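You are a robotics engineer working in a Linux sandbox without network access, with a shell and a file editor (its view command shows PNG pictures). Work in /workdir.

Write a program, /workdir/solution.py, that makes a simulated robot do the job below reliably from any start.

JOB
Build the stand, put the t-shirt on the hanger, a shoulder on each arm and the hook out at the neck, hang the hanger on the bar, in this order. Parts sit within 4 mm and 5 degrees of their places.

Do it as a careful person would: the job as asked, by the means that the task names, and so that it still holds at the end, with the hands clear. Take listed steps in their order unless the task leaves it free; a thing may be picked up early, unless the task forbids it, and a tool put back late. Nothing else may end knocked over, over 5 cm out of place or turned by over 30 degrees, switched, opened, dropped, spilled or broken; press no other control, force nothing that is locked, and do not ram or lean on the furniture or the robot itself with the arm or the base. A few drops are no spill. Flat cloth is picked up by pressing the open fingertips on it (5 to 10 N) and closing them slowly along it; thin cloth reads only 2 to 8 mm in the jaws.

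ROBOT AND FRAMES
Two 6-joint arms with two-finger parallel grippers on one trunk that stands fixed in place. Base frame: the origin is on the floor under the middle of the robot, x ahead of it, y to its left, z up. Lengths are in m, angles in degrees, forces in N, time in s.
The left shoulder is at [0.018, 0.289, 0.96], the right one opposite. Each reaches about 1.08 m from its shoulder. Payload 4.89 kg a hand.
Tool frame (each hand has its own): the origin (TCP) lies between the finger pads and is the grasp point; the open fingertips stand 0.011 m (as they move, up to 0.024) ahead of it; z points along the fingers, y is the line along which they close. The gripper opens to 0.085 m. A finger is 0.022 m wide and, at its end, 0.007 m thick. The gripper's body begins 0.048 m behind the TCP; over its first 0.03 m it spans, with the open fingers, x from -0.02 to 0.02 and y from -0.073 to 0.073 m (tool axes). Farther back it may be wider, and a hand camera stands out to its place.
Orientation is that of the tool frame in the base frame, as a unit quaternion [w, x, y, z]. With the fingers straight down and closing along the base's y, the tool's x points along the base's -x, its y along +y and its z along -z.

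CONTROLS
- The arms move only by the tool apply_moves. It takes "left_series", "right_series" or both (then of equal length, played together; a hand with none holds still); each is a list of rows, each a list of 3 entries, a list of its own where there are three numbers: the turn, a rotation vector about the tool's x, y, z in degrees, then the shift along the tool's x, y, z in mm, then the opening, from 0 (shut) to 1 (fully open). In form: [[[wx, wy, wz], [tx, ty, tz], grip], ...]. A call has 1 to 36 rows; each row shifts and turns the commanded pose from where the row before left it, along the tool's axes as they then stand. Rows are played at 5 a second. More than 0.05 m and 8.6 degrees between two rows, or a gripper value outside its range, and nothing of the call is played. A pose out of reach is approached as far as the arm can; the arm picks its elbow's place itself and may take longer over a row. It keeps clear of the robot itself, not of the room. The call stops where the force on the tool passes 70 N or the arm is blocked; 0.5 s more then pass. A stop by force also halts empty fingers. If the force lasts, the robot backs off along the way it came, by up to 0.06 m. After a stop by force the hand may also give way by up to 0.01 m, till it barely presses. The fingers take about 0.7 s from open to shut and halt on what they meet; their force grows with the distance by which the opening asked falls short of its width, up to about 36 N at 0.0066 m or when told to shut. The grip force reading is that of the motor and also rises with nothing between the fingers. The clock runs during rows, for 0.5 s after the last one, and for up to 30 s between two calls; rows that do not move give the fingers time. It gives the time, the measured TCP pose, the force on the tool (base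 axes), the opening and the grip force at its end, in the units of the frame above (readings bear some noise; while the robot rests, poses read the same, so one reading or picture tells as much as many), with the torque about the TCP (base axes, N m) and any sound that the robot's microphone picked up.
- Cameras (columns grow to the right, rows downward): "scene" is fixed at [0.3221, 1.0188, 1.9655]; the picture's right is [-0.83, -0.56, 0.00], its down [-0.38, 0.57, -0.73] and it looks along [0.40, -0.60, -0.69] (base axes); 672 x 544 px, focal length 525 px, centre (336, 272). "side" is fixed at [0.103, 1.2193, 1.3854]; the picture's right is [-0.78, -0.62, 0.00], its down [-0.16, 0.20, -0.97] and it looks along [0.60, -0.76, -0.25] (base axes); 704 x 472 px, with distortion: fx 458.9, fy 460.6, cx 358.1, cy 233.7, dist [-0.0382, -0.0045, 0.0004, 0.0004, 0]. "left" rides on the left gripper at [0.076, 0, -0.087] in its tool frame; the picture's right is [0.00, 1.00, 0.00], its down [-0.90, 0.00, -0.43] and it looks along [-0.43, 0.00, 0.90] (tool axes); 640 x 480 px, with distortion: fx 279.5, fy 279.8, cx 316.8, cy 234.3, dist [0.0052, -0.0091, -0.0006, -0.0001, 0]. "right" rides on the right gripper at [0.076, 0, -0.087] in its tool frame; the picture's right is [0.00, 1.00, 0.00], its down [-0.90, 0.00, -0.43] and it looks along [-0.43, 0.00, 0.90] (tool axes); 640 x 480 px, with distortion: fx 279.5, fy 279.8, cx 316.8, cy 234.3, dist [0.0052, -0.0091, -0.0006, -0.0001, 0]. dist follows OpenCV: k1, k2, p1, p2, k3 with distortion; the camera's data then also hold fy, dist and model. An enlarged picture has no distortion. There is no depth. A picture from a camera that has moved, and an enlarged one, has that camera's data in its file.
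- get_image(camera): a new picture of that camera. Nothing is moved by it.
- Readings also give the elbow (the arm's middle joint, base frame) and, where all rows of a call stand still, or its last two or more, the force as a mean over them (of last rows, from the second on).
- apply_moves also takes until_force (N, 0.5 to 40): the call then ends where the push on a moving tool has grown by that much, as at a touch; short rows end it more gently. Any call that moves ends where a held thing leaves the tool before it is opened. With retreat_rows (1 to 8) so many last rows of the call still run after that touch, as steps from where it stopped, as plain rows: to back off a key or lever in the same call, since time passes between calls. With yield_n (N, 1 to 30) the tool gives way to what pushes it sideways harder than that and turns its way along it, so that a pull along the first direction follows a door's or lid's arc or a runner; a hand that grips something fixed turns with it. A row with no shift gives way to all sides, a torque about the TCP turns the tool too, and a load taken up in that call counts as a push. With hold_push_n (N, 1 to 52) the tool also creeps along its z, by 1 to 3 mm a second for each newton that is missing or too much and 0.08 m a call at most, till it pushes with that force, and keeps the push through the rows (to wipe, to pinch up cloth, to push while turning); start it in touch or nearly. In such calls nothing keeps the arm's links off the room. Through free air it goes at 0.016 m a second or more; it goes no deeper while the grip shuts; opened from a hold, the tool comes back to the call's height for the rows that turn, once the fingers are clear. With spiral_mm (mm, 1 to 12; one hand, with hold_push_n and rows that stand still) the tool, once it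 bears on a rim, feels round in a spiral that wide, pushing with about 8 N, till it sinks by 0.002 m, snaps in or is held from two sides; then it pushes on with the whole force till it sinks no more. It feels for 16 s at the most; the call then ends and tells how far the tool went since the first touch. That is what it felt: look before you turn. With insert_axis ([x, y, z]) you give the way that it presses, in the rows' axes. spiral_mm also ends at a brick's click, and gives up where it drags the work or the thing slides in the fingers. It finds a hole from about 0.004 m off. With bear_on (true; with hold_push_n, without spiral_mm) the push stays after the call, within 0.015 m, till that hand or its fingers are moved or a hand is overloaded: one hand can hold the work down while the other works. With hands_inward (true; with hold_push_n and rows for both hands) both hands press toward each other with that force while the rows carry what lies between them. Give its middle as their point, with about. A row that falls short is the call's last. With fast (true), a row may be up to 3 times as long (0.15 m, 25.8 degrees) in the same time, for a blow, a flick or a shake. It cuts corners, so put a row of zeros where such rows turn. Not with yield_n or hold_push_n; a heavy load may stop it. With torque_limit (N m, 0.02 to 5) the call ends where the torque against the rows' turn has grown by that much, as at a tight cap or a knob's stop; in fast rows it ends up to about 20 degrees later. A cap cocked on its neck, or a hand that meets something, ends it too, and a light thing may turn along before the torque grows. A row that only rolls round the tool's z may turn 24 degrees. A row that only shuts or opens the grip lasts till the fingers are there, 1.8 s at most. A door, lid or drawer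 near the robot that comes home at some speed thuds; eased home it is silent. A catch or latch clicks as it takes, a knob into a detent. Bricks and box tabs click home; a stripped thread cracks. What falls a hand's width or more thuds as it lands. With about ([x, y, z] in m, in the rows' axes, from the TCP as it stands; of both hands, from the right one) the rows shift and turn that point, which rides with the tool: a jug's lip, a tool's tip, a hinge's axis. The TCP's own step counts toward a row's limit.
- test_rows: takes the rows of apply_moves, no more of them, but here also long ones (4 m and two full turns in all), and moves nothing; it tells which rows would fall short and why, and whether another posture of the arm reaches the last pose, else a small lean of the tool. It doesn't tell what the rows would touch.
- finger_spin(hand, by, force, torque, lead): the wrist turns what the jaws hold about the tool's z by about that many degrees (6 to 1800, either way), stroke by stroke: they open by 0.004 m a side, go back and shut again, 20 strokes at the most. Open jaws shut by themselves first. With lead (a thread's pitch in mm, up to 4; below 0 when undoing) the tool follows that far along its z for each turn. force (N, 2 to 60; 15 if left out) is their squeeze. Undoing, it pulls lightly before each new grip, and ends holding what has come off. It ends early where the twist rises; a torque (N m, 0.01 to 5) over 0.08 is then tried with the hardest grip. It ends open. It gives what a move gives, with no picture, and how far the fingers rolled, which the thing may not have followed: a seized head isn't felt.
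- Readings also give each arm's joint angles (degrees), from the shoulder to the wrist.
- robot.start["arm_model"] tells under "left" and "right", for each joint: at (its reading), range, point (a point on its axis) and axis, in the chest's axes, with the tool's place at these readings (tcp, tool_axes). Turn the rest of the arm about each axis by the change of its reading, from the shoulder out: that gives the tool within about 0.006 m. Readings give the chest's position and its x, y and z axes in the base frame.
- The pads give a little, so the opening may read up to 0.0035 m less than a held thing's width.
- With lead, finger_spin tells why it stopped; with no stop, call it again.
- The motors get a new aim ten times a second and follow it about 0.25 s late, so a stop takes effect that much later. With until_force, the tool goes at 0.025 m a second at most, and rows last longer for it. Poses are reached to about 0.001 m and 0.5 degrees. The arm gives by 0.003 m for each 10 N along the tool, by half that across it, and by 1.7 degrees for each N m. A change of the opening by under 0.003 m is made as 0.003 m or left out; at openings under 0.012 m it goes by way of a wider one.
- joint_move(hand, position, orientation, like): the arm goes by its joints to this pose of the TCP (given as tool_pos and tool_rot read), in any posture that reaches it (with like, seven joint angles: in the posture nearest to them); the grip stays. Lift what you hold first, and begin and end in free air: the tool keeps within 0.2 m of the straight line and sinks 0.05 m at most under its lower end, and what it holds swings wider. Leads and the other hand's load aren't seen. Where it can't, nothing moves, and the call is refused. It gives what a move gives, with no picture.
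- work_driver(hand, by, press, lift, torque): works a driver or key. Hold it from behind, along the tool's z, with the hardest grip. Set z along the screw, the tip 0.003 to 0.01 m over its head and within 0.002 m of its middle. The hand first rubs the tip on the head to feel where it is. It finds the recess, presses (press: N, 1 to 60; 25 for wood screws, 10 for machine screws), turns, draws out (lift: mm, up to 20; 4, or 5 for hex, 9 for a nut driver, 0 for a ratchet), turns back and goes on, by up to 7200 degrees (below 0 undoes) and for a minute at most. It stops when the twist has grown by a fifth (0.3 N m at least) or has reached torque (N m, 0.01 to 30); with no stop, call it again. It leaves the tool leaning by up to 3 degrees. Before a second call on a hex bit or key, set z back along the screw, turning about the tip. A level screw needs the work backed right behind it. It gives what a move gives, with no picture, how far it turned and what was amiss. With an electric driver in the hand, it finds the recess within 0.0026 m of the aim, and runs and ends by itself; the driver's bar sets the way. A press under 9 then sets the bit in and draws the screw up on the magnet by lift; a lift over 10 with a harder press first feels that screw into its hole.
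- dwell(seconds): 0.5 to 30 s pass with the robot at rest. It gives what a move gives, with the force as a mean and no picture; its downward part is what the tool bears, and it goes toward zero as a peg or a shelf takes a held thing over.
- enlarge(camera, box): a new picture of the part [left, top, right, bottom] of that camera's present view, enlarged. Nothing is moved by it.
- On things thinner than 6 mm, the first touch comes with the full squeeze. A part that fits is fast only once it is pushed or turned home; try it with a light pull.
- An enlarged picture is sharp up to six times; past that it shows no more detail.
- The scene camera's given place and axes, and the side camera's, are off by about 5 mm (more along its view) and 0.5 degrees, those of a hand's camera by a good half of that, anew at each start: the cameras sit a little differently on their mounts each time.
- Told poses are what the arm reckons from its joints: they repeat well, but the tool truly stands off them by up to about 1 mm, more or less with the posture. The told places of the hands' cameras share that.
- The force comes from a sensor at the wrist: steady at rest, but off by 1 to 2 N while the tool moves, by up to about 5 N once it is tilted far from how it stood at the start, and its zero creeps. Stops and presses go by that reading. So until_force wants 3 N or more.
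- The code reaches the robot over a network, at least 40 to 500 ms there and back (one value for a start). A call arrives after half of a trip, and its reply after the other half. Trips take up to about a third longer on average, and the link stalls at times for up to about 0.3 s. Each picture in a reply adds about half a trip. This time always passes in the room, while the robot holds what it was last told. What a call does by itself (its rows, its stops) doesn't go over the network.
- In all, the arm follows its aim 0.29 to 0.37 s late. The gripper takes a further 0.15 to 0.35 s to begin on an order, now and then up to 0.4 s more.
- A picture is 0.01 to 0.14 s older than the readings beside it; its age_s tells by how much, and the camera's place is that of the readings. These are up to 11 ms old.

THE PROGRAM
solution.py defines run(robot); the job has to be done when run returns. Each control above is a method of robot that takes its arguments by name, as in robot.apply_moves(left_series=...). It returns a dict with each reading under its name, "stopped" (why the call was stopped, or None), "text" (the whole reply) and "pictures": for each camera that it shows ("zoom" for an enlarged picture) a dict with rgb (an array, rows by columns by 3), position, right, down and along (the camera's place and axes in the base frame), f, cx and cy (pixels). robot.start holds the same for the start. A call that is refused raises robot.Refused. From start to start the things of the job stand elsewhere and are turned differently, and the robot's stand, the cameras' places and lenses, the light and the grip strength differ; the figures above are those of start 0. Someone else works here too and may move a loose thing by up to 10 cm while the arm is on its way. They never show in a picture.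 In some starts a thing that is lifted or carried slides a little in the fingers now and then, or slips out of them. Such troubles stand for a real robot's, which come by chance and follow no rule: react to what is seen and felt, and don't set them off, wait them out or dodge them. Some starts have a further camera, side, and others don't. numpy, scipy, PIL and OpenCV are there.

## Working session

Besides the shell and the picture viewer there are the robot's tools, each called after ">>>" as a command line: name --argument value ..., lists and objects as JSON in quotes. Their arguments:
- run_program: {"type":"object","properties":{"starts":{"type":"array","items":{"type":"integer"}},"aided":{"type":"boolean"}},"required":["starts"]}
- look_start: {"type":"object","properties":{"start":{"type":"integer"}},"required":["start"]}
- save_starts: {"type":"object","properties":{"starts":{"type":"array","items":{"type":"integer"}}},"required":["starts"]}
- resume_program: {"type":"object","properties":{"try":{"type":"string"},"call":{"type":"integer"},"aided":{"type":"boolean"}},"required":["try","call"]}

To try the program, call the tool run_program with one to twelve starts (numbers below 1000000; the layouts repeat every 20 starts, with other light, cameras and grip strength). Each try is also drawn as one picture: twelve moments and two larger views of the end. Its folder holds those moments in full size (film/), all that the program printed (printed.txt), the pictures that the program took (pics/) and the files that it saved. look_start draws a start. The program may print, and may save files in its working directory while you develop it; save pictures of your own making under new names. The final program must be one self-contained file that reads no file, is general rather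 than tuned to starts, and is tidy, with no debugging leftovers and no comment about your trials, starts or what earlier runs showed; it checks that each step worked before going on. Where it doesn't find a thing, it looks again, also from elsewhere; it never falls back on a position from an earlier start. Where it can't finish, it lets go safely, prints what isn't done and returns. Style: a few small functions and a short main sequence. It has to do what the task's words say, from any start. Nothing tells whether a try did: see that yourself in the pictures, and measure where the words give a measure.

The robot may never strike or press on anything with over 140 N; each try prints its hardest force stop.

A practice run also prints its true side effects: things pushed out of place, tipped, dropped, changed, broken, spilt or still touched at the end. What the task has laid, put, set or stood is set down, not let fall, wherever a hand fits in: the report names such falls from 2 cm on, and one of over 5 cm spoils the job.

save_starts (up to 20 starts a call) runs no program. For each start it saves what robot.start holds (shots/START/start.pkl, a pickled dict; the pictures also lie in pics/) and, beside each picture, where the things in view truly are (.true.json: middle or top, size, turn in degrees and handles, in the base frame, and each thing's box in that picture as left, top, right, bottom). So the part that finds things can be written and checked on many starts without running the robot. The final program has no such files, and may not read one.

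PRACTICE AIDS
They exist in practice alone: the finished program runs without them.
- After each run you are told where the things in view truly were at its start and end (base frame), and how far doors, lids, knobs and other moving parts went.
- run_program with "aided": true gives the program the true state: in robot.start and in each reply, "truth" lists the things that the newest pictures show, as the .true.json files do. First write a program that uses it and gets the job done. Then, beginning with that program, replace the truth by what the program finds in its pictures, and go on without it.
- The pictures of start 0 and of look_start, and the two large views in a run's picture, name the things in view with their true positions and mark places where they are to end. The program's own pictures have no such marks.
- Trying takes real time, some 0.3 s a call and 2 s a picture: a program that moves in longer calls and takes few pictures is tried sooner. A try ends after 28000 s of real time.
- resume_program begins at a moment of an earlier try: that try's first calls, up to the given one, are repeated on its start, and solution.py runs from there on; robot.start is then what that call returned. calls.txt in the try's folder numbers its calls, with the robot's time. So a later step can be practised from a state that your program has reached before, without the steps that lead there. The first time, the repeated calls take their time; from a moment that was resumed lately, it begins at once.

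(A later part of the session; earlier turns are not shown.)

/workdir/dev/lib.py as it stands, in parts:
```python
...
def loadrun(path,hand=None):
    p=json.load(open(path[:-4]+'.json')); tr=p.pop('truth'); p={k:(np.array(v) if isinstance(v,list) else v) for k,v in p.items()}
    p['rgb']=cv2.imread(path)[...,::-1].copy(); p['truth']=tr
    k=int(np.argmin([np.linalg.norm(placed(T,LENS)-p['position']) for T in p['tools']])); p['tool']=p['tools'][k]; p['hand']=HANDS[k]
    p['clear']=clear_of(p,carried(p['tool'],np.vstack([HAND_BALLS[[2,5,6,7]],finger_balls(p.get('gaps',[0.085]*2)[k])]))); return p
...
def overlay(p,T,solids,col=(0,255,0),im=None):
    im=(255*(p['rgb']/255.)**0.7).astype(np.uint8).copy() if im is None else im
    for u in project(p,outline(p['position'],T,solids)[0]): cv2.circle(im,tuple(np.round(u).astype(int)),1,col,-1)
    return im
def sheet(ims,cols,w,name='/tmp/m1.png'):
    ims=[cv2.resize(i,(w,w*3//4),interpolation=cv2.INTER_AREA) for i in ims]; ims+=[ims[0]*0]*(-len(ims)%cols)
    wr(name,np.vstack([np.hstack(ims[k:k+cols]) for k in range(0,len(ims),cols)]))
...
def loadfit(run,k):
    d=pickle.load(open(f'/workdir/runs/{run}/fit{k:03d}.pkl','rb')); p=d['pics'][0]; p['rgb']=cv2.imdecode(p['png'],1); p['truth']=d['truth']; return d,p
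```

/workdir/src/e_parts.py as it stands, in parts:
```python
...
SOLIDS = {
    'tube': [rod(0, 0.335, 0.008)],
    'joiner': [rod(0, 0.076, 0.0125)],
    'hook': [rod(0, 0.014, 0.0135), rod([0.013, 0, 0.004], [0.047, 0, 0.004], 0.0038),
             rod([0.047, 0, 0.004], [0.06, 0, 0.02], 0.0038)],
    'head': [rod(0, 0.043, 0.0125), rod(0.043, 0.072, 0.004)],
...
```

View /tmp/m1.png

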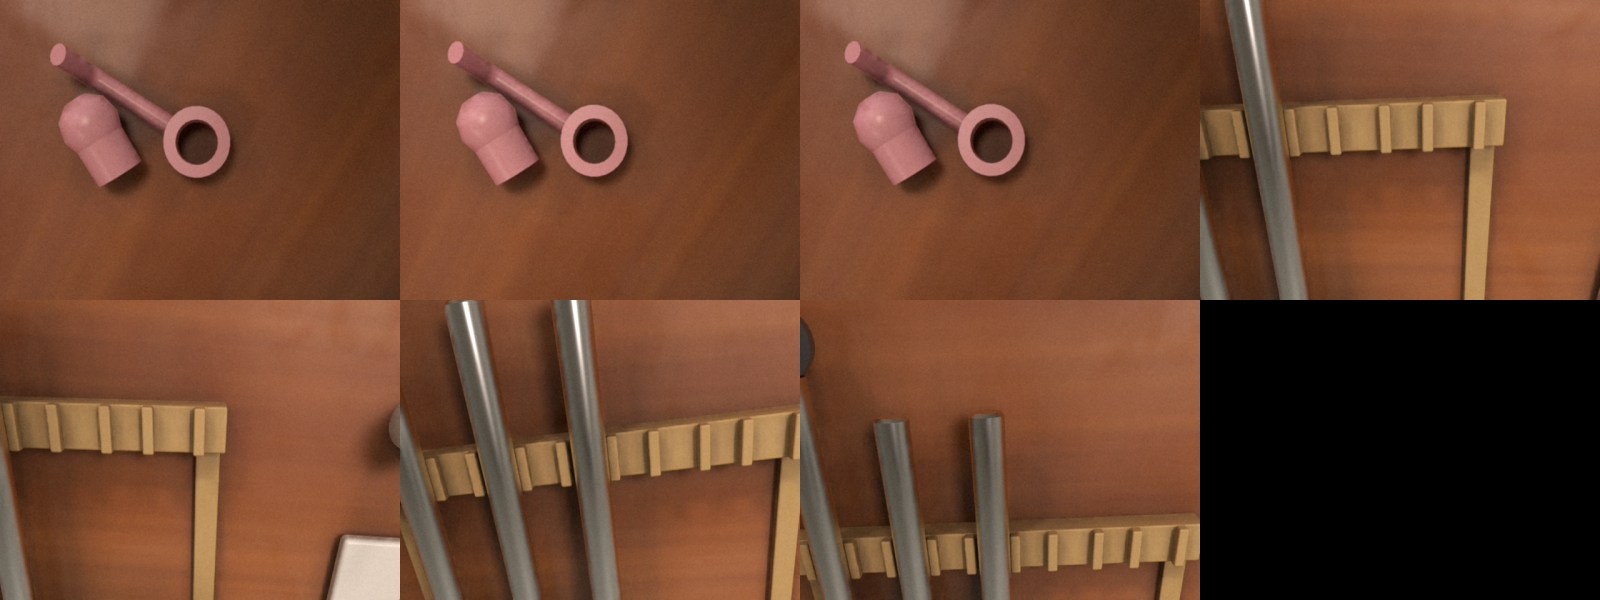

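```bash
cd /workdir && sed -E 's/^\[[0-9:]* t=([0-9.]*)\]/\1/' runs/034_start322/log.txt | tail -14 | cut -c1-120; sed -E 's/^\[[0-9:]* t=([0-9.]*)\]/\1/' runs/034_start331/log.txt | tail -22 | cut -c1-150; cat > /tmp/v.py <<'EOF'
exec(open('/workdir/dev/lib.py').read())
ims=[]
for k in (31,32,34):
    d,p=loadfit('034_start322',k); ims.append(overlay(p,d['R'],d['solids']))
fs=['0982_pinch_collar_right','0994_lay_down_right','1043_stretch_right','1043_thread_far','1056_lift_shirt_far','1077_z','1091_z']
ims+=[cv2.imread(f'/workdir/runs/034_start331/{f}.png')[...,::-1] for f in fs]
ims[-1]=ims[-1][::-1,::-1]; ims[-2]=ims[-2][::-1,::-1]
ims+=[cv2.imread(f)[::-1,::-1,::-1] for f in sorted(glob.glob('/workdir/runs/034_start318/*_z.png'))]
sheet(ims,4,440)
EOF
python3 /tmp/v.py
```

```text
199.2 !! the right hand did not get there: stopped in row 9 (right hand): the held thing left the tool; the commanded po
223.2   not at its place: joiner unseen found 1 
261.2 pick right joiner 0.67 err unseen gap 0.02 #31:73
261.2 !! the right hand missed the joiner; trying again 
299.7 pick right joiner 0.69 err unseen gap 0.02 #32:75
299.7 !! the right hand missed the joiner; trying again 
337.2 pick right joiner 0.95 err unseen gap 0.0472 
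337.2 !! something is in the way to the joiner; trying again 
363.8   not at its place: joiner unseen found 1 #33:17 61
401.4 pick right joiner 0.67 err unseen gap 0.02 #35:73
401.4 !! the right hand missed the joiner; trying again 
437.9 pick right joiner 0.69 err unseen gap 0.02 #36:75
437.9 !! the right hand missed the joiner; not done: build the stand, put the shirt on the hanger, hang the hanger on th
446.6 state  
975.0 neck az -49 [0.65 1.03 0.5 ] 
981.9 pinch_collar gaps 0.0029 0.0021 neckR [None] -> True
994.1 lay_down gaps 0.0515 0.0021 neckR [None] 
1012.1 pick left hanger 1.00 err unseen gap 0.0065 #121:81 80
1012.1 fetch_hanger gaps 0.0065 0.0021 neckR [None] tcp [-466,-38,-325] FL [ 0.77 -0.1  -0.83] 
1026.3 square_grip gaps 0.0065 0.0021 neckR [None] tcp [-408,7,-410] FL [ 0.85 -0.28 -0.99] 
1031.4 measure_hanger [0.0,0.2,-0.0] [5.9 0.  3.4] gaps 0.0065 0.0021 neckR [None] tcp [-104,10,-207] FL [ 0.32 -0.1   0.16] #123:86
1038.6   lead 10/10 tension 20.0 gap 0.0021 
1043.3   lead 11/11 tension 2.4 gap 0.0016 
1043.3 stretch gaps 0.0073 0.0016 neckR [None] tcp [176,24,-39] FL [ 2.39  0.82 -0.34] -> True
1043.3 thread gaps 0.0073 0.0016 neckR [None] tcp [176,24,-39] FL [ 2.39  0.82 -0.34] -> True
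1046.9   lead 2/2 tension 0.7 gap 0.0016 
1050.4   lead 3/3 tension 4.9 gap 0.0016 
1052.8   lead 1/1 tension 0.7 gap 0.0016 
1055.6 lift_shirt gaps 0.0068 0.0169 neckR [None] tcp [130,64,-14] FL [-0.08 -0.69  0.5 ] 
1071.3 pass_hanger gaps 0.0268 0.0052 neckR [None] tcp [-34,-0,43] FL [-3.03 -1.88 -0.28] 
1076.8 measure_hook [-0.5,-0.0,-1.5] [-0.   4.9  0. ] gaps 0.0853 0.0047 neckR [None] tcp [-37,-0,41] FL [-1.97 -2.11 -2.88] #124:52
1076.8 off 0.030 true None edge -0.208 
1091.1 measure_hook [0.6,-0.0,-0.0] [ 0.   1.9 -0. ] gaps 0.0848 0.0047 neckR [None] tcp [-39,-0,40] FL [-1.78 -2.5  -2.72] #125:53
1091.1 !! the shirt does not sit on both arms of the hanger; not done: put the shirt on the hanger, hang the hanger on the bar, set the loaded stand t
1101.7    stop None ['heard: thud'] 
1112.3 state  
```

View /tmp/m1.png

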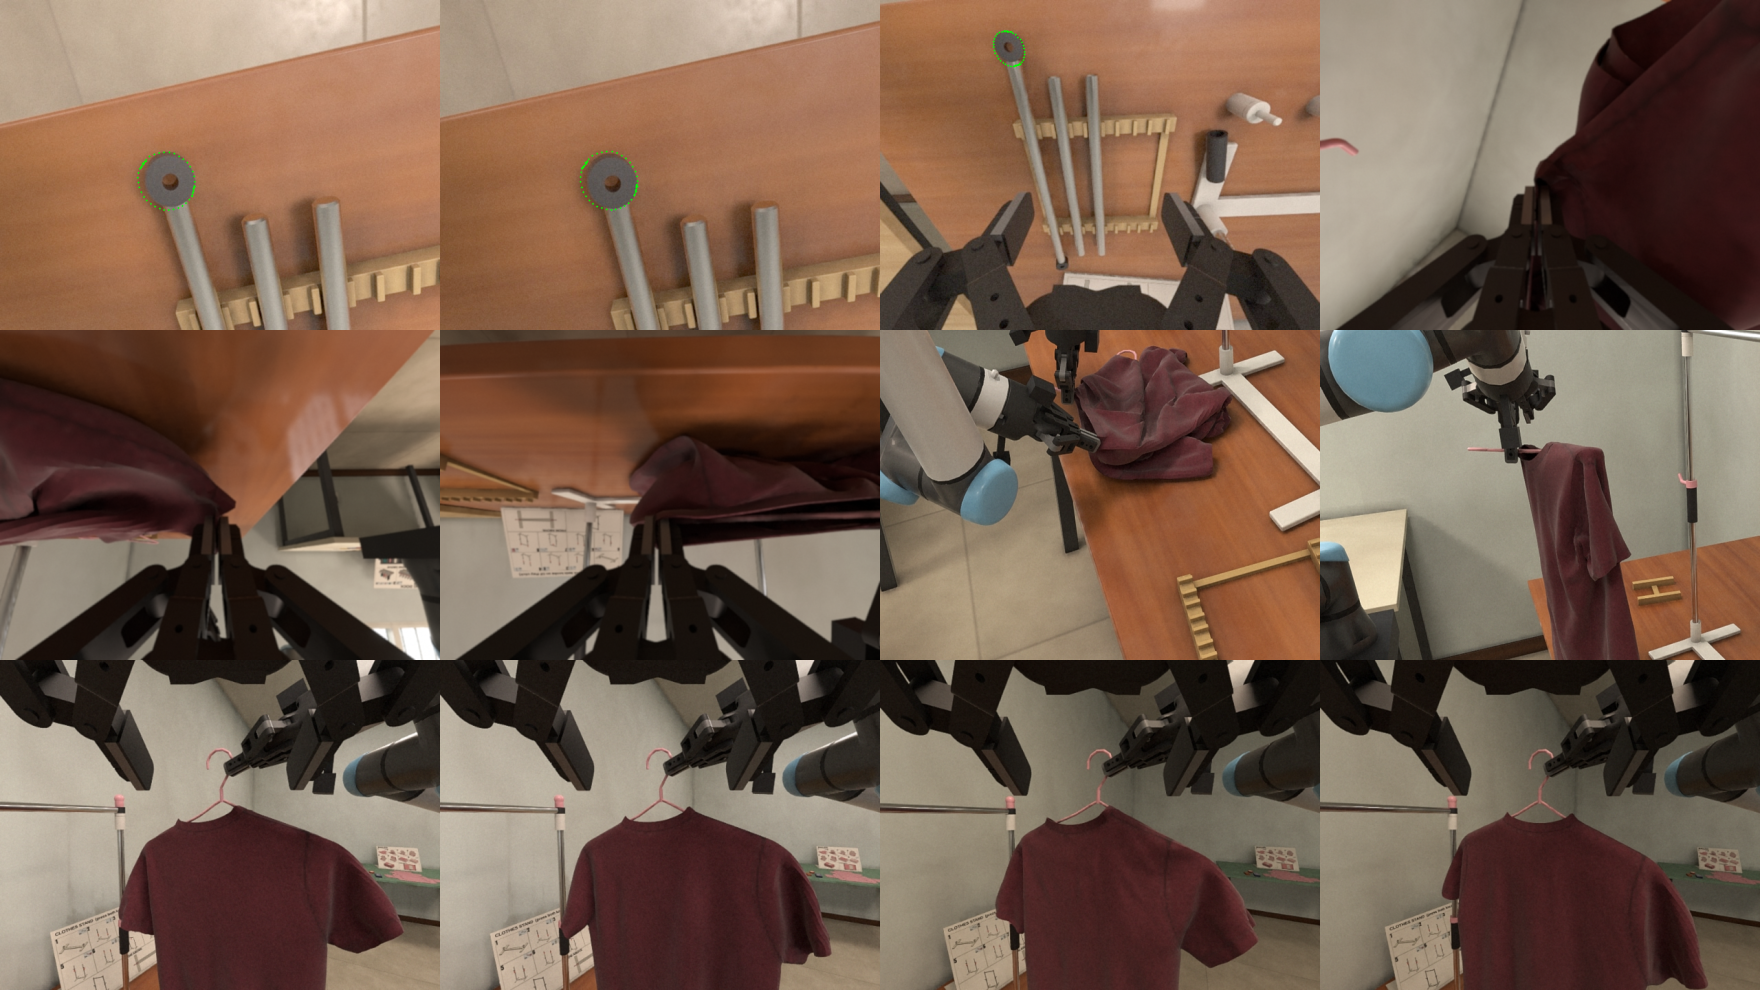

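```bash
cd /workdir && for n in 314 316 317 318 319 325 328 331; do echo -n "$n: "; grep -E 'hook yaw|rail off|build_stand|hang_up|centre_shirt' runs/034_start$n/log.txt | sed -E 's/^\[[^]]*\] +//' | awk '/hook yaw/{printf "%s%.0f ", ($5>0?"L":"R"), $3-$5; next} /rail off/{printf "[%s] ",$3; next} {printf "%s ",$1}'; echo; done; grep -h measure_hook runs/034_*/log.txt | sed -E 's/^\[[^]]*\] +measure_hook//; s/gaps.*#/ #/' | tr '\n' ';'; echo; grep -B2 -A1 -E 'no free way|get there: None' runs/034_start314/log.txt | cut -c1-420; cat > /tmp/v.py <<'EOF'
exec(open('/workdir/dev/lib.py').read())
ims=[]
for n in (331,314,317,325):
  fs=sorted(glob.glob(f'/workdir/runs/034_start{n}/*_z.png'))
  for f in (fs if n==331 else fs[-1:] if n!=317 else fs[::2]):
    p=loadrun(f); ims.append(overlay(p,p['H'],SOLIDS['hanger'])[::-1,::-1])
sheet(ims,3,560)
EOF
python3 /tmp/v.py
```

```text
314: R-1 L1 [-20.4] R-1 L3 [-2.5] R-1 L0 [-2.7] build_stand centre_shirt [-3.0] hang_up R-1 L-1 [-21.0] R-2 L0 [-14.7] R-2 L2 [0.6] 
316: R2 L-1 [-18.4] R-1 L-0 [1.0] build_stand centre_shirt [0.8] hang_up R-2 L-1 [1.8] 
317: R-7 L-3 [-25.0] R-5 L-2 [2.0] R-0 L-2 [1.8] build_stand centre_shirt [2.6] hang_up R-3 L-1 [29.9] R-2 L-4 [25.2] R-1 L-2 [1.4] 
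318: R2 L5 [-23.9] R2 L2 [-1.8] build_stand centre_shirt [-1.3] hang_up R2 L2 [1.1] R2 L2 [1.8] 
319: R9 L3 [-21.7] R1 L2 [-0.3] R2 L1 [0.0] R-0 L1 [-0.6] build_stand centre_shirt [-0.3] hang_up R-0 L1 [0.6] 
325: R6 L-2 [-16.9] R1 L-2 [2.4] build_stand centre_shirt [3.1] hang_up R0 L-2 [18.0] R3 L-3 [-26.0] R1 L0 [2.6] 
328: R-7 L-2 [-20.5] R-2 L-2 [1.8] R0 L-2 [2.3] build_stand centre_shirt [2.1] hang_up R-0 L-1 [6.0] R-0 L-2 [7.5] R-0 L-2 [0.5] 
331: R-1 L0 [-13.6] R-1 L1 [-2.5] build_stand 
 [2.1,0.0,-2.5] [-0.  -2.7 -0. ]  #151:62; [0.3,0.0,-0.2] [ 0.  -0.2 -0. ]  #152:65; [-0.3,0.0,0.2] [0.  0.1 0. ]  #153:65; [-0.5,0.0,-2.7] [ 0.  -1.6 -0. ]  #133:63; [0.6,0.0,-0.5] [ 0.  -0.5 -0. ]  #134:65; [-0.2,0.0,-0.3] [ 0.  -0.1 -0. ]  #135:64; [0.8,0.0,-4.4] [ 0.  -4.6 -0. ]  #127:55; [0.8,-0.0,-0.1] [-0. -0. -0.]  #128:59; [0.5,-0.0,-0.8] [-0.  -0.7  0. ]  #129:59; [1.8,-0.0,-2.4] [-0.  -1.4 -0. ]  #132:59; [1.5,0.0,-1.5] [-0.  -0.2  0. ]  #133:60; [2.3,0.0,-3.0] [-0.  -1.3  0. ]  #150:56; [-0.7,0.0,0.7] [-0.  -0.5 -0. ]  #151:61; [0.9,-0.0,-0.4] [ 0.   0.1 -0. ]  #152:61; [4.5,-0.0,-4.2] [-0.   0.3 -0. ]  #140:50; [1.0,0.0,-2.1] [-0.   0.3  0. ]  #135:58; [1.0,-0.0,-0.1] [-0.  -2.4 -0. ]  #136:61; [-0.5,-0.0,-1.5] [-0.   4.9  0. ]  #124:52; [0.6,-0.0,-0.0] [ 0.   1.9 -0. ]  #125:53;
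[22:59:49 t=48.7] pick left tube 0.96 err unseen gap 0.0156 
[23:00:05 t=61.0] travel right to [0.72 0.28 0.85] [ 49.86  80.1   30.43 153.61 141.79 -11.28] at [ 21.9  57.5  54.9 145.1  65.7 -32.2]: '4.04 times; it has an f, cx and cy of its own' 
[23:00:09 t=65.4] !! the right arm has no free way; trying again 
[23:00:25 t=78.6] travel right to [0.71 0.3  0.87] [ 51.02  85.09  24.83 170.04 140.83 -23.18] at [ 23.9  56.2  58.1 149.9  70.7 -25.2]: '4.04 times; it has an f, cx and cy of its own' 
[23:00:29 t=83.0] !! the right arm has no free way; trying again 
[23:01:09 t=116.1]   mouth [3.0,0.4,0.6] end [1.2,-2.3,4.0] 0.4deg #3:87 91 91 92 71 67 76 70
--
[23:04:18 t=314.3] pick right joiner 0.95 err unseen gap 0.0231 
[23:04:35 t=330.4] travel left to [ 0.6  -0.09  1.02] [  48.87   63.19   69.47  244.94  150.19 -104.43] at [  34.     0.2   91.5  238.2  152.3 -100.9]: 'clock: 330.4\nleft_tool_pos: [0.4134, 0.2786, 1.522]\nleft_tool_rot: [0.601, 0.038, 0.552, 0.577]\nleft_force: [5.0, 3.5, 1.1]\nleft_torque: [0.1, -0.2, 0.01]\nleft_finger_gap: 0.0853\nleft_grip_force: 0.1\nleft_joint angles: [34.0, 0.2, 0.0, 91.5, 238.2, 152.3, -100
[23:04:37 t=331.8] !! the left hand did not get there: None; trying again 
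[23:05:17 t=363.5]   mouth [-0.1,-0.8,-1.6] end [-7.6,-2.2,-2.4] 2.3deg #45:81 70 81 76 87 86 97 86
```

View /tmp/m1.png

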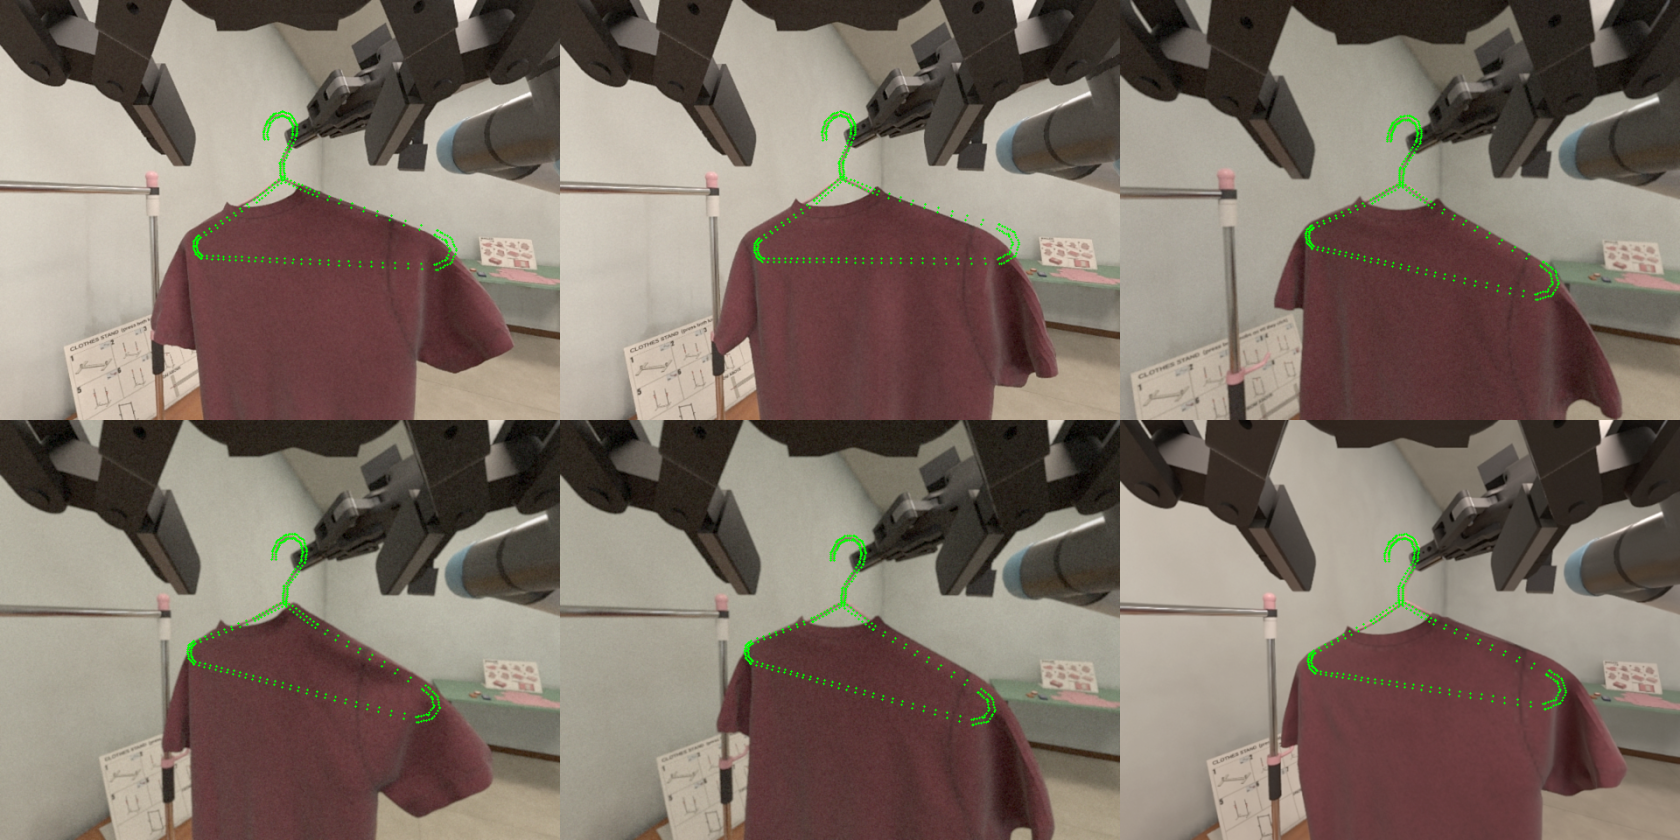

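```bash
cd /workdir && wc -l src/*.py && cat src/k_hanger.py
```

```text
  193 src/a_core.py
   65 src/b_kin.py
   77 src/c_cam.py
  135 src/d_plan.py
   76 src/e_parts.py
  237 src/f_see.py
  157 src/g_find.py
  171 src/h_hold.py
  390 src/i_stand.py
  157 src/j_shirt.py
  291 src/k_hanger.py
 1949 total


# ---------------------------------------------------------------- putting the shirt on the hanger

HOOK_BACK = np.array([-0.022, 0, 0.042])
FIRST_ARM = [rod(a, b, 0.0025) for line in (np.linspace([-0.168, 0, -0.1215], [-0.03, 0, -0.1215], 3),
                                            np.linspace([-0.17, 0, -0.087], [-0.048, 0, -0.037], 3)) for a, b in zip(line, line[1:])]
STRETCH_GIVE = 0.0006  # how far the two hands together give for each N between them
BARE_WIRE = 0.052  # how much of each arm shows in the neck of a shirt that sits evenly


def stem_grip(lean=0):
    """The pads are a little wider than the stem is long, so they sit on it askew."""
    along = turn(X, -lean) @ -Y
    return frame(0 * Z, turn(Y, -5)) @ aim(0.001 * Z - 0.006 * along, along, Z)


def stem_grips(rig, part):
    """(ease, pose, grip); the jaws may come down a little turned, and then turn the hanger to that pose."""
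    room = Room(rig, 'left', gap=0.03, without=[part])
    for lean, twist in product(range(0, 41, 2), (5, 2, 8, -1, 11, -4, 14)):
        P, G = part.pose @ frame(0 * Z, turn(Y, twist)), stem_grip(lean)
        q = joints_for('left', shifted(P @ G, 0.09 * Z))
        yield min(3.5 * room.ease(P @ G, shifted(P @ G, 0.09 * Z)), 0 if q is None else (q[2] - 12) / 12), P, G


def fetch_hanger(rig, attempt):
    """Takes the hanger by its stem in the left hand; returns where it lay and the grip."""
    if all(part.kind != 'hanger' for part in rig.loose):
        raise Failed('the hanger is not in sight')
    known = next(part for part in rig.loose if part.kind == 'hanger')
    spot = placed(known.pose, [0.03 * attempt, 0, -0.04])
    pic = look_at(rig, 'left', spot, 0.6, from_above('left', spot, 0.36))
    guesses = hangers(TopView([pic], spot, (0.3, 0.36), 0.003)) + [known]
    score, P = max((edge_fit(pic, guess.pose, SOLIDS['hanger'], [0.02 * X, 0.02 * Y], [6 * Z]) for guess in guesses), key=lambda fit: fit[0])
    rig.loose[rig.loose.index(known)] = part = Part('hanger', P)
    ease, *plan = easiest(stem_grips(rig, part))
    if score < 0.3 or not ease:
        raise Failed('the hanger is not to be had where it was seen')
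    pick(rig, 'left', part, *plan)
    return plan


def put_hanger_back(rig, P, G):
    travel(rig, 'left', shifted(P @ G, 0.09 * Z))
    rig.go('left', P @ G, step=0.005, options=dict(until_force=12))
    let_go(rig, 'left', 0.08 * Z)
    rig.loose.append(Part('hanger', P))


def square_grip(rig):
    """Leans the hook and the first arm's tip on the table, which turns the hanger till it stands square to the fingers."""
    rig.held['left'] = Part('hanger', np.linalg.inv(stem_grip()))
    T = holding(rig, 'left', frame([bench(rig)[0, 3], 0.6, TABLE + 0.026], turn(Z, 135) @ turn(X, 90) @ turn(X + Z, 25)))
    travel(rig, 'left', shifted(T, 0.08 * Z))
    rig.go('left', [T, T, shifted(T, 0.04 * Z)], step=0.01)


def measure_hanger(rig):
    """Finds, from the side, how far the hanger is tipped in the left hand."""
    H = held_pose(rig, 'left')
    x, y, z = H[:3, :3].T
    score, H = edge_fit(rig.picture('right'), H, FIRST_ARM, [0.002 * y], [12 * x, 16 * z])
    if score > 0.5:
        rig.held['left'] = Part('hanger', np.linalg.inv(rig.pose('left')) @ H)


def holding(rig, hand, H):
    return H @ np.linalg.inv(rig.held[hand].pose)


def tension(rig):
    """How hard the collar pulls at the hanger."""
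    return np.linalg.norm(rig.force('left')[:2])


def lead(rig, stances, **how):
    """Moves the hanger and the right hand through pairs of poses, and goes on after a stop if its force has passed.

    Returns how many of the pairs were reached."""
    corners = np.array([(held_pose(rig, 'left'), rig.pose('right'))] + stances)[..., :3, 3].reshape(-1, 6)
    reached, pinched = 0, has_cloth(rig, 'right')
    for _ in range(3):
        hanger, right = zip(*stances[reached:])
        if not rig.move(left=[holding(rig, 'left', H) for H in hanger], right=list(right), **how):
            return len(stances)
        if not holds(rig, 'left'):
            raise Failed('the hanger slipped')
        away = np.linalg.norm(corners - np.r_[held_pose(rig, 'left')[:3, 3], rig.pose('right')[:3, 3]], axis=1)
        reached = np.argmin(away[:-1] + away[1:] - np.linalg.norm(np.diff(corners, axis=0), axis=1))
        if tension(rig) > 25 or pinched != has_cloth(rig, 'right'):
            break
    return reached


def level_hanger(rig, x, y, z, yaw):
    """The hanger lying level with its first tip at a point of the bench, pointing along `yaw`."""
    return bench(rig) @ frame([x, y, z], turn(Z, yaw + 180) @ turn(X, 90)) @ frame([0.184, 0, 0.104])


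def raised_hanger(rig):
    return level_hanger(rig, 0.1, 0.27, 0.075, 76)


def stance(H, x, z, above, yaw, lean=52):
    """The hanger's pose, and the right hand's over its point (x, z), at `yaw` to the way in which the first arm points."""
    return H, tool(placed(H, [x, above, z]), yaw_of(-H[:3, 0]) + yaw, lean)


def thread_way(rig, y=0.047, z=0.044):
    """The first arm enters the neck at (y, z) and goes on into the sleeve; the collar is drawn taut along the second."""
    T, H = collar_up(rig), raised_hanger(rig)
    return [(level_hanger(rig, -0.05, 0.12, 0.05, 60), T),
            (level_hanger(rig, -0.05, y - 0.012, z, 33), T),
            (level_hanger(rig, 0.015, y, z, 36), T),
            (level_hanger(rig, 0.036, 0.066, z + 0.002, 43), shifted(T, (z - 0.038) * Z)),
            (level_hanger(rig, 0.055, 0.09, 0.046, 50), shifted(T, [0.012, 0, 0.012])),
            stance(level_hanger(rig, 0.07, 0.16, 0.042, 65), -0.03, -0.13, 0.04, 28),
            stance(level_hanger(rig, 0.068, 0.26, 0.042, 78), 0.06, -0.125, 0.036, 18),
            stance(H, 0.11, -0.118, 0.033, 15), stance(H, 0.16, -0.118, 0.033, 8), stance(H, 0.162, -0.16, 0.027, -15)]


def stretch(rig, attempt):
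    """Carries the taut collar round the end of the second arm, on a circle about the stem so that no finger touches the wire."""
    H, radius = raised_hanger(rig), 0.265 - 0.003 * attempt - STRETCH_GIVE * tension(rig)
    first = yaw_of((np.linalg.inv(H) @ rig.pose('right'))[::2, 3])
    way = [stance(H, *(radius - 0.003 * max(angle + 21, 0)) * heading(angle)[:2], 0.014 + 0.004 * attempt, -87.6 - angle)
           for angle in np.linspace(min(first, -22), -11, 10)]
    return has_cloth(rig, 'right') and lead(rig, way + [stance(H, 0.17, -0.03, 0.02, -75)], step=0.018, swing=7) >= len(way) - 1


def thread(rig):
    """Gets both of the hanger's arms in through the neck; if they don't go in, draws it out again and says no."""
    travel(rig, 'left', holding(rig, 'left', thread_way(rig)[0][0]))
    for way in (thread_way(rig), thread_way(rig, 0.051, 0.052), thread_way(rig, 0.043, 0.034)):
        measure_hanger(rig)
        reached = lead(rig, way, step=0.02)
        if reached == len(way) and tension(rig) > 7 and any(stretch(rig, attempt) for attempt in range(4)):
            return True
        lead(rig, way[reached::-1], step=0.03)
        if not has_cloth(rig, 'right'):
            break
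    return False


def lift_shirt(rig):
    """Lifts the hanger with the collar held beside its stem, and dips the first arm so that the sleeve slides out along it."""
    H = raised_hanger(rig)
    beside = np.linalg.inv(H) @ stance(H, 0.06, -0.025, 0.028, -10, 63)[1]
    lifts = (H[:3, 3] + [-0.03, -0.07, 0.16], 75, 33), ([0.49, 0, 1.1], 85, 60), ([0.48, 0.02, 1.26], 88, 60), ([0.48, 0.03, 1.26], 88, 8)
    poses = [H] + [frame(p, turn(Z, yaw + 180) @ turn(X, 90) @ turn(Z, dip)) for p, yaw, dip in lifts]
    stances = [stance(H, 0.14, -0.03, 0.03, -70)] + [(P, P @ beside) for P in poses]
    for way, step in ((stances[:2], 0.02), (stances[2:-1], 0.045), (stances[-1:], 0.045)):
        if rest := way[lead(rig, way, step=step):]:
            rig.jaws('right', 0.2, 1)
            if lead(rig, rest, step=step) < len(rest):
                raise Failed('the shirt is caught')
    rig.jaws('right', 0.2, 1)
    rig.go('right', rig.pose('right') @ frame(-0.08 * Z), step=0.03)


def pass_hanger(rig):
    """Passes the dressed hanger to the right hand, which takes the hook's back between its flat pads."""
    way = [held_pose(rig, 'left'), frame([0.52, 0.04, 1.3], turn(Z, -40) @ turn(X, 58)), frame([bench(rig)[0, 3], 0, 1.3], turn(Z, 20) @ turn(X, 50))]
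    along = turn(Y, 20) @ X
    T = way[-1] @ aim(HOOK_BACK - 0.013 * along - 0.003 * Z, along, -Z)
    rig.move(step=0.048, swing=8.5, left=[holding(rig, 'left', H) for H in way],
             right=[tool([0.46, -0.22, 1.36], 70, 60), tool([0.48, -0.25, 1.33], 35, 65), shifted(T @ frame(-0.07 * Z), [0, -0.03, 0.02])])
    retry(rig, lambda rig, attempt: take_over(rig, 'right', T @ frame((0, 0.012, -0.012)[attempt] * Y)), 3)
    back_off(rig, 'left', 0.1)


def measure_hook(rig):
    """Finds how the hanger has slid and turned in the right hand."""
    P = held_pose(rig, 'right') @ frame(HOOK_BACK)
    x, y, z = P[:3, :3].T
    hook = [(a - HOOK_BACK, b - HOOK_BACK, r) for a, b, r in SOLIDS['hanger'][-9:]]
    score, P = edge_fit(zoom_on(rig, 'left', placed(P, 0.02 * X), 0.14), P, hook, [0.005 * x, 0.006 * z], [15 * y])
    if score > 0.3:
        rig.held['right'] = Part('hanger', np.linalg.inv(rig.pose('right')) @ P @ frame(-HOOK_BACK))


def neck_offset(pic, H):
    """How far toward the second arm the neck sits, judged by the bare stretch of the first."""
    down, along = np.mgrid[-10:10, -88:89] / 500
    wire = np.interp(abs(along), *np.transpose(HANGER_ARM[:4])) - 0.04 * abs(along)
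    covered = ndimage.binary_opening(cloth_on(pic, placed(H, np.stack([along, 0 * along, wire - down], -1)))[0], np.ones((7, 3)))[11]
    if not (covered[:10].any() and covered[-10:].any()):
        raise Failed('the shirt does not sit on both arms of the hanger')
    return BARE_WIRE + along[0, covered & (along[0] <= 0)].max()


def sleeve_edge(pic, H):
    """How far out the cloth reaches just under the first arm."""
    z, x = np.mgrid[-82:-68, -120:-40] / 500
    return x[0, np.argmax(np.r_[cloth_on(pic, placed(H, np.stack([x, 0 * x, z], -1)))[0].mean(0)[:-1], 1] > 0.6)]


def centre_shirt(rig):
    """Holds the hanger upright and draws the near sleeve out till the neck sits evenly round the hook."""
    H = frame([bench(rig)[0, 3], -0.17, 1.45], turn(Z, -5))
    view = sighting(H[:3, 3] - 0.06 * Z, 0.33, -65, 86, 0, 25)
    rig.move(right=holding(rig, 'right', H), left=view, step=0.048, swing=8.5, rest=2, grips={'left': 1})
    for pulls in range(5):
        measure_hook(rig)
        H, pic = held_pose(rig, 'right'), rig.picture('left')
        off = neck_offset(pic, H)
        if off < 0.018 or pulls == 4:
            break
        T = H @ tool([sleeve_edge(pic, H) + 0.02, 0, -0.152], -38, 88)
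        rig.go('left', [shifted(T @ frame(-0.13 * Z), 0.06 * Y), T @ frame(-0.09 * Z), T], step=0.04)
        rig.jaws('left', 0, 1)
        way = [H @ tool([-0.21 - out, 0, z], -38, 88) for out, z in ((0, -0.15), (off, -0.12))]
        rig.go('left', way, step=0.005, options=dict(until_force=7))
        rig.jaws('left', 1, 1)
        rig.go('left', [shifted(rig.pose('left') @ frame(-0.06 * Z), 0.06 * Y), view], step=0.048)


def dress_hanger(rig):
    for attempt in range(3):
        if all(part.kind != 'hanger' for part in rig.loose):
            survey(rig, 2 - attempt)
            continue
        retry(rig, open_neck, 3)
        rest = retry(rig, fetch_hanger, 4)
        square_grip(rig)
        if thread(rig):
            break
        put_hanger_back(rig, *rest)
        let_go(rig, 'right', [0, -0.08, 0.1])
    else:
        raise Failed('the hanger does not go into the shirt')
    lift_shirt(rig)
    pass_hanger(rig)
    centre_shirt(rig)


# ---------------------------------------------------------------- hanging it up

def hanging_way(P):
    """The hanger's poses as its hook goes over a point of the bar."""
    return [P @ frame(0 * Z, turn(Y, -tilt)) @ frame(-np.array([x, 0, z])) for x, z, tilt in
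            ((0.3, 0, 0), (0.06, 0.02, 10), (0.016, 0.023, 10), (0.005, 0.038, 10), (0.004, 0.052, 6), (-0.001, 0.0625, 0))]


def hang_up(rig):
    """Hooks the hanger over the bar, which the left hand steadies till the shirt hangs still."""
    B = retry(rig, lambda rig, attempt: hold_upright(rig, *measure_rail(rig)), 2)
    room = Room(rig, 'right', gap=0.03, load=NOTHING, without=['bar'])
    spots = (B @ frame(-off * Y, turn(Z, yaw)) for off in np.arange(0, 0.11, 0.02) for yaw in (5, 15, 25))
    way = hanging_way(choose(spots, lambda P: room.ease(*(holding(rig, 'right', H) for H in hanging_way(P))), 'the bar is out of reach'))
    for poses, step in ((way[:2], 0.025), (way[2:], 0.008)):
        if rig.go('right', [holding(rig, 'right', H) for H in poses], step=step, swing=3, rest=2) or not holds(rig, 'right'):
            raise Failed('the hanger did not get to the bar')
    back_off(rig, 'right', 0.12)
    shirt = placed(way[-1], lattice((4, 0, 4), (0.05, 0, 0.05))[:, 0] - 0.32 * Z)
    rig.fixed['shirt'] = np.insert(shirt.reshape(-1, 3), 3, 0.05, axis=1)
    park(rig, 'right')
    back_off(rig, 'left')
    if cloth_on(rig.picture('scene'), shirt[:, -2:])[0].mean() < 0.3:
        raise Failed('the shirt is not seen under the bar')


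# ---------------------------------------------------------------- the job

def empty_hands(rig):
    """Lowers whatever the hands hold to the table and lets go of it."""
    for hand in HANDS[::-1]:
        if holds(rig, hand) and rig.held[hand].kind == 'hanger':
            T = bench(rig) @ tool([0.08, 0.15 * SIDE[hand], 0.35], 0, 15)
            travel(rig, hand, T)
            rig.go(hand, shifted(T, -0.32 * Z), step=0.005, options=dict(until_force=5))
        elif holds(rig, hand):
            set_down(rig, hand)
        back_off(rig, hand)
        park(rig, hand)


def run(robot):
    rig = Rig(robot)
    to_do = {'build the stand': build_stand, 'put the shirt on the hanger': dress_hanger, 'hang the hanger on the bar': hang_up,
             'set the loaded stand true': true_up}
    try:
        for name, step in list(to_do.items()):
            step(rig)
            del to_do[name]
        print('the job is done')
    except Failed as trouble:
        print(f'{trouble}; not done: {", ".join(to_do)}')
        with suppress(Failed):
            empty_hands(rig)
```

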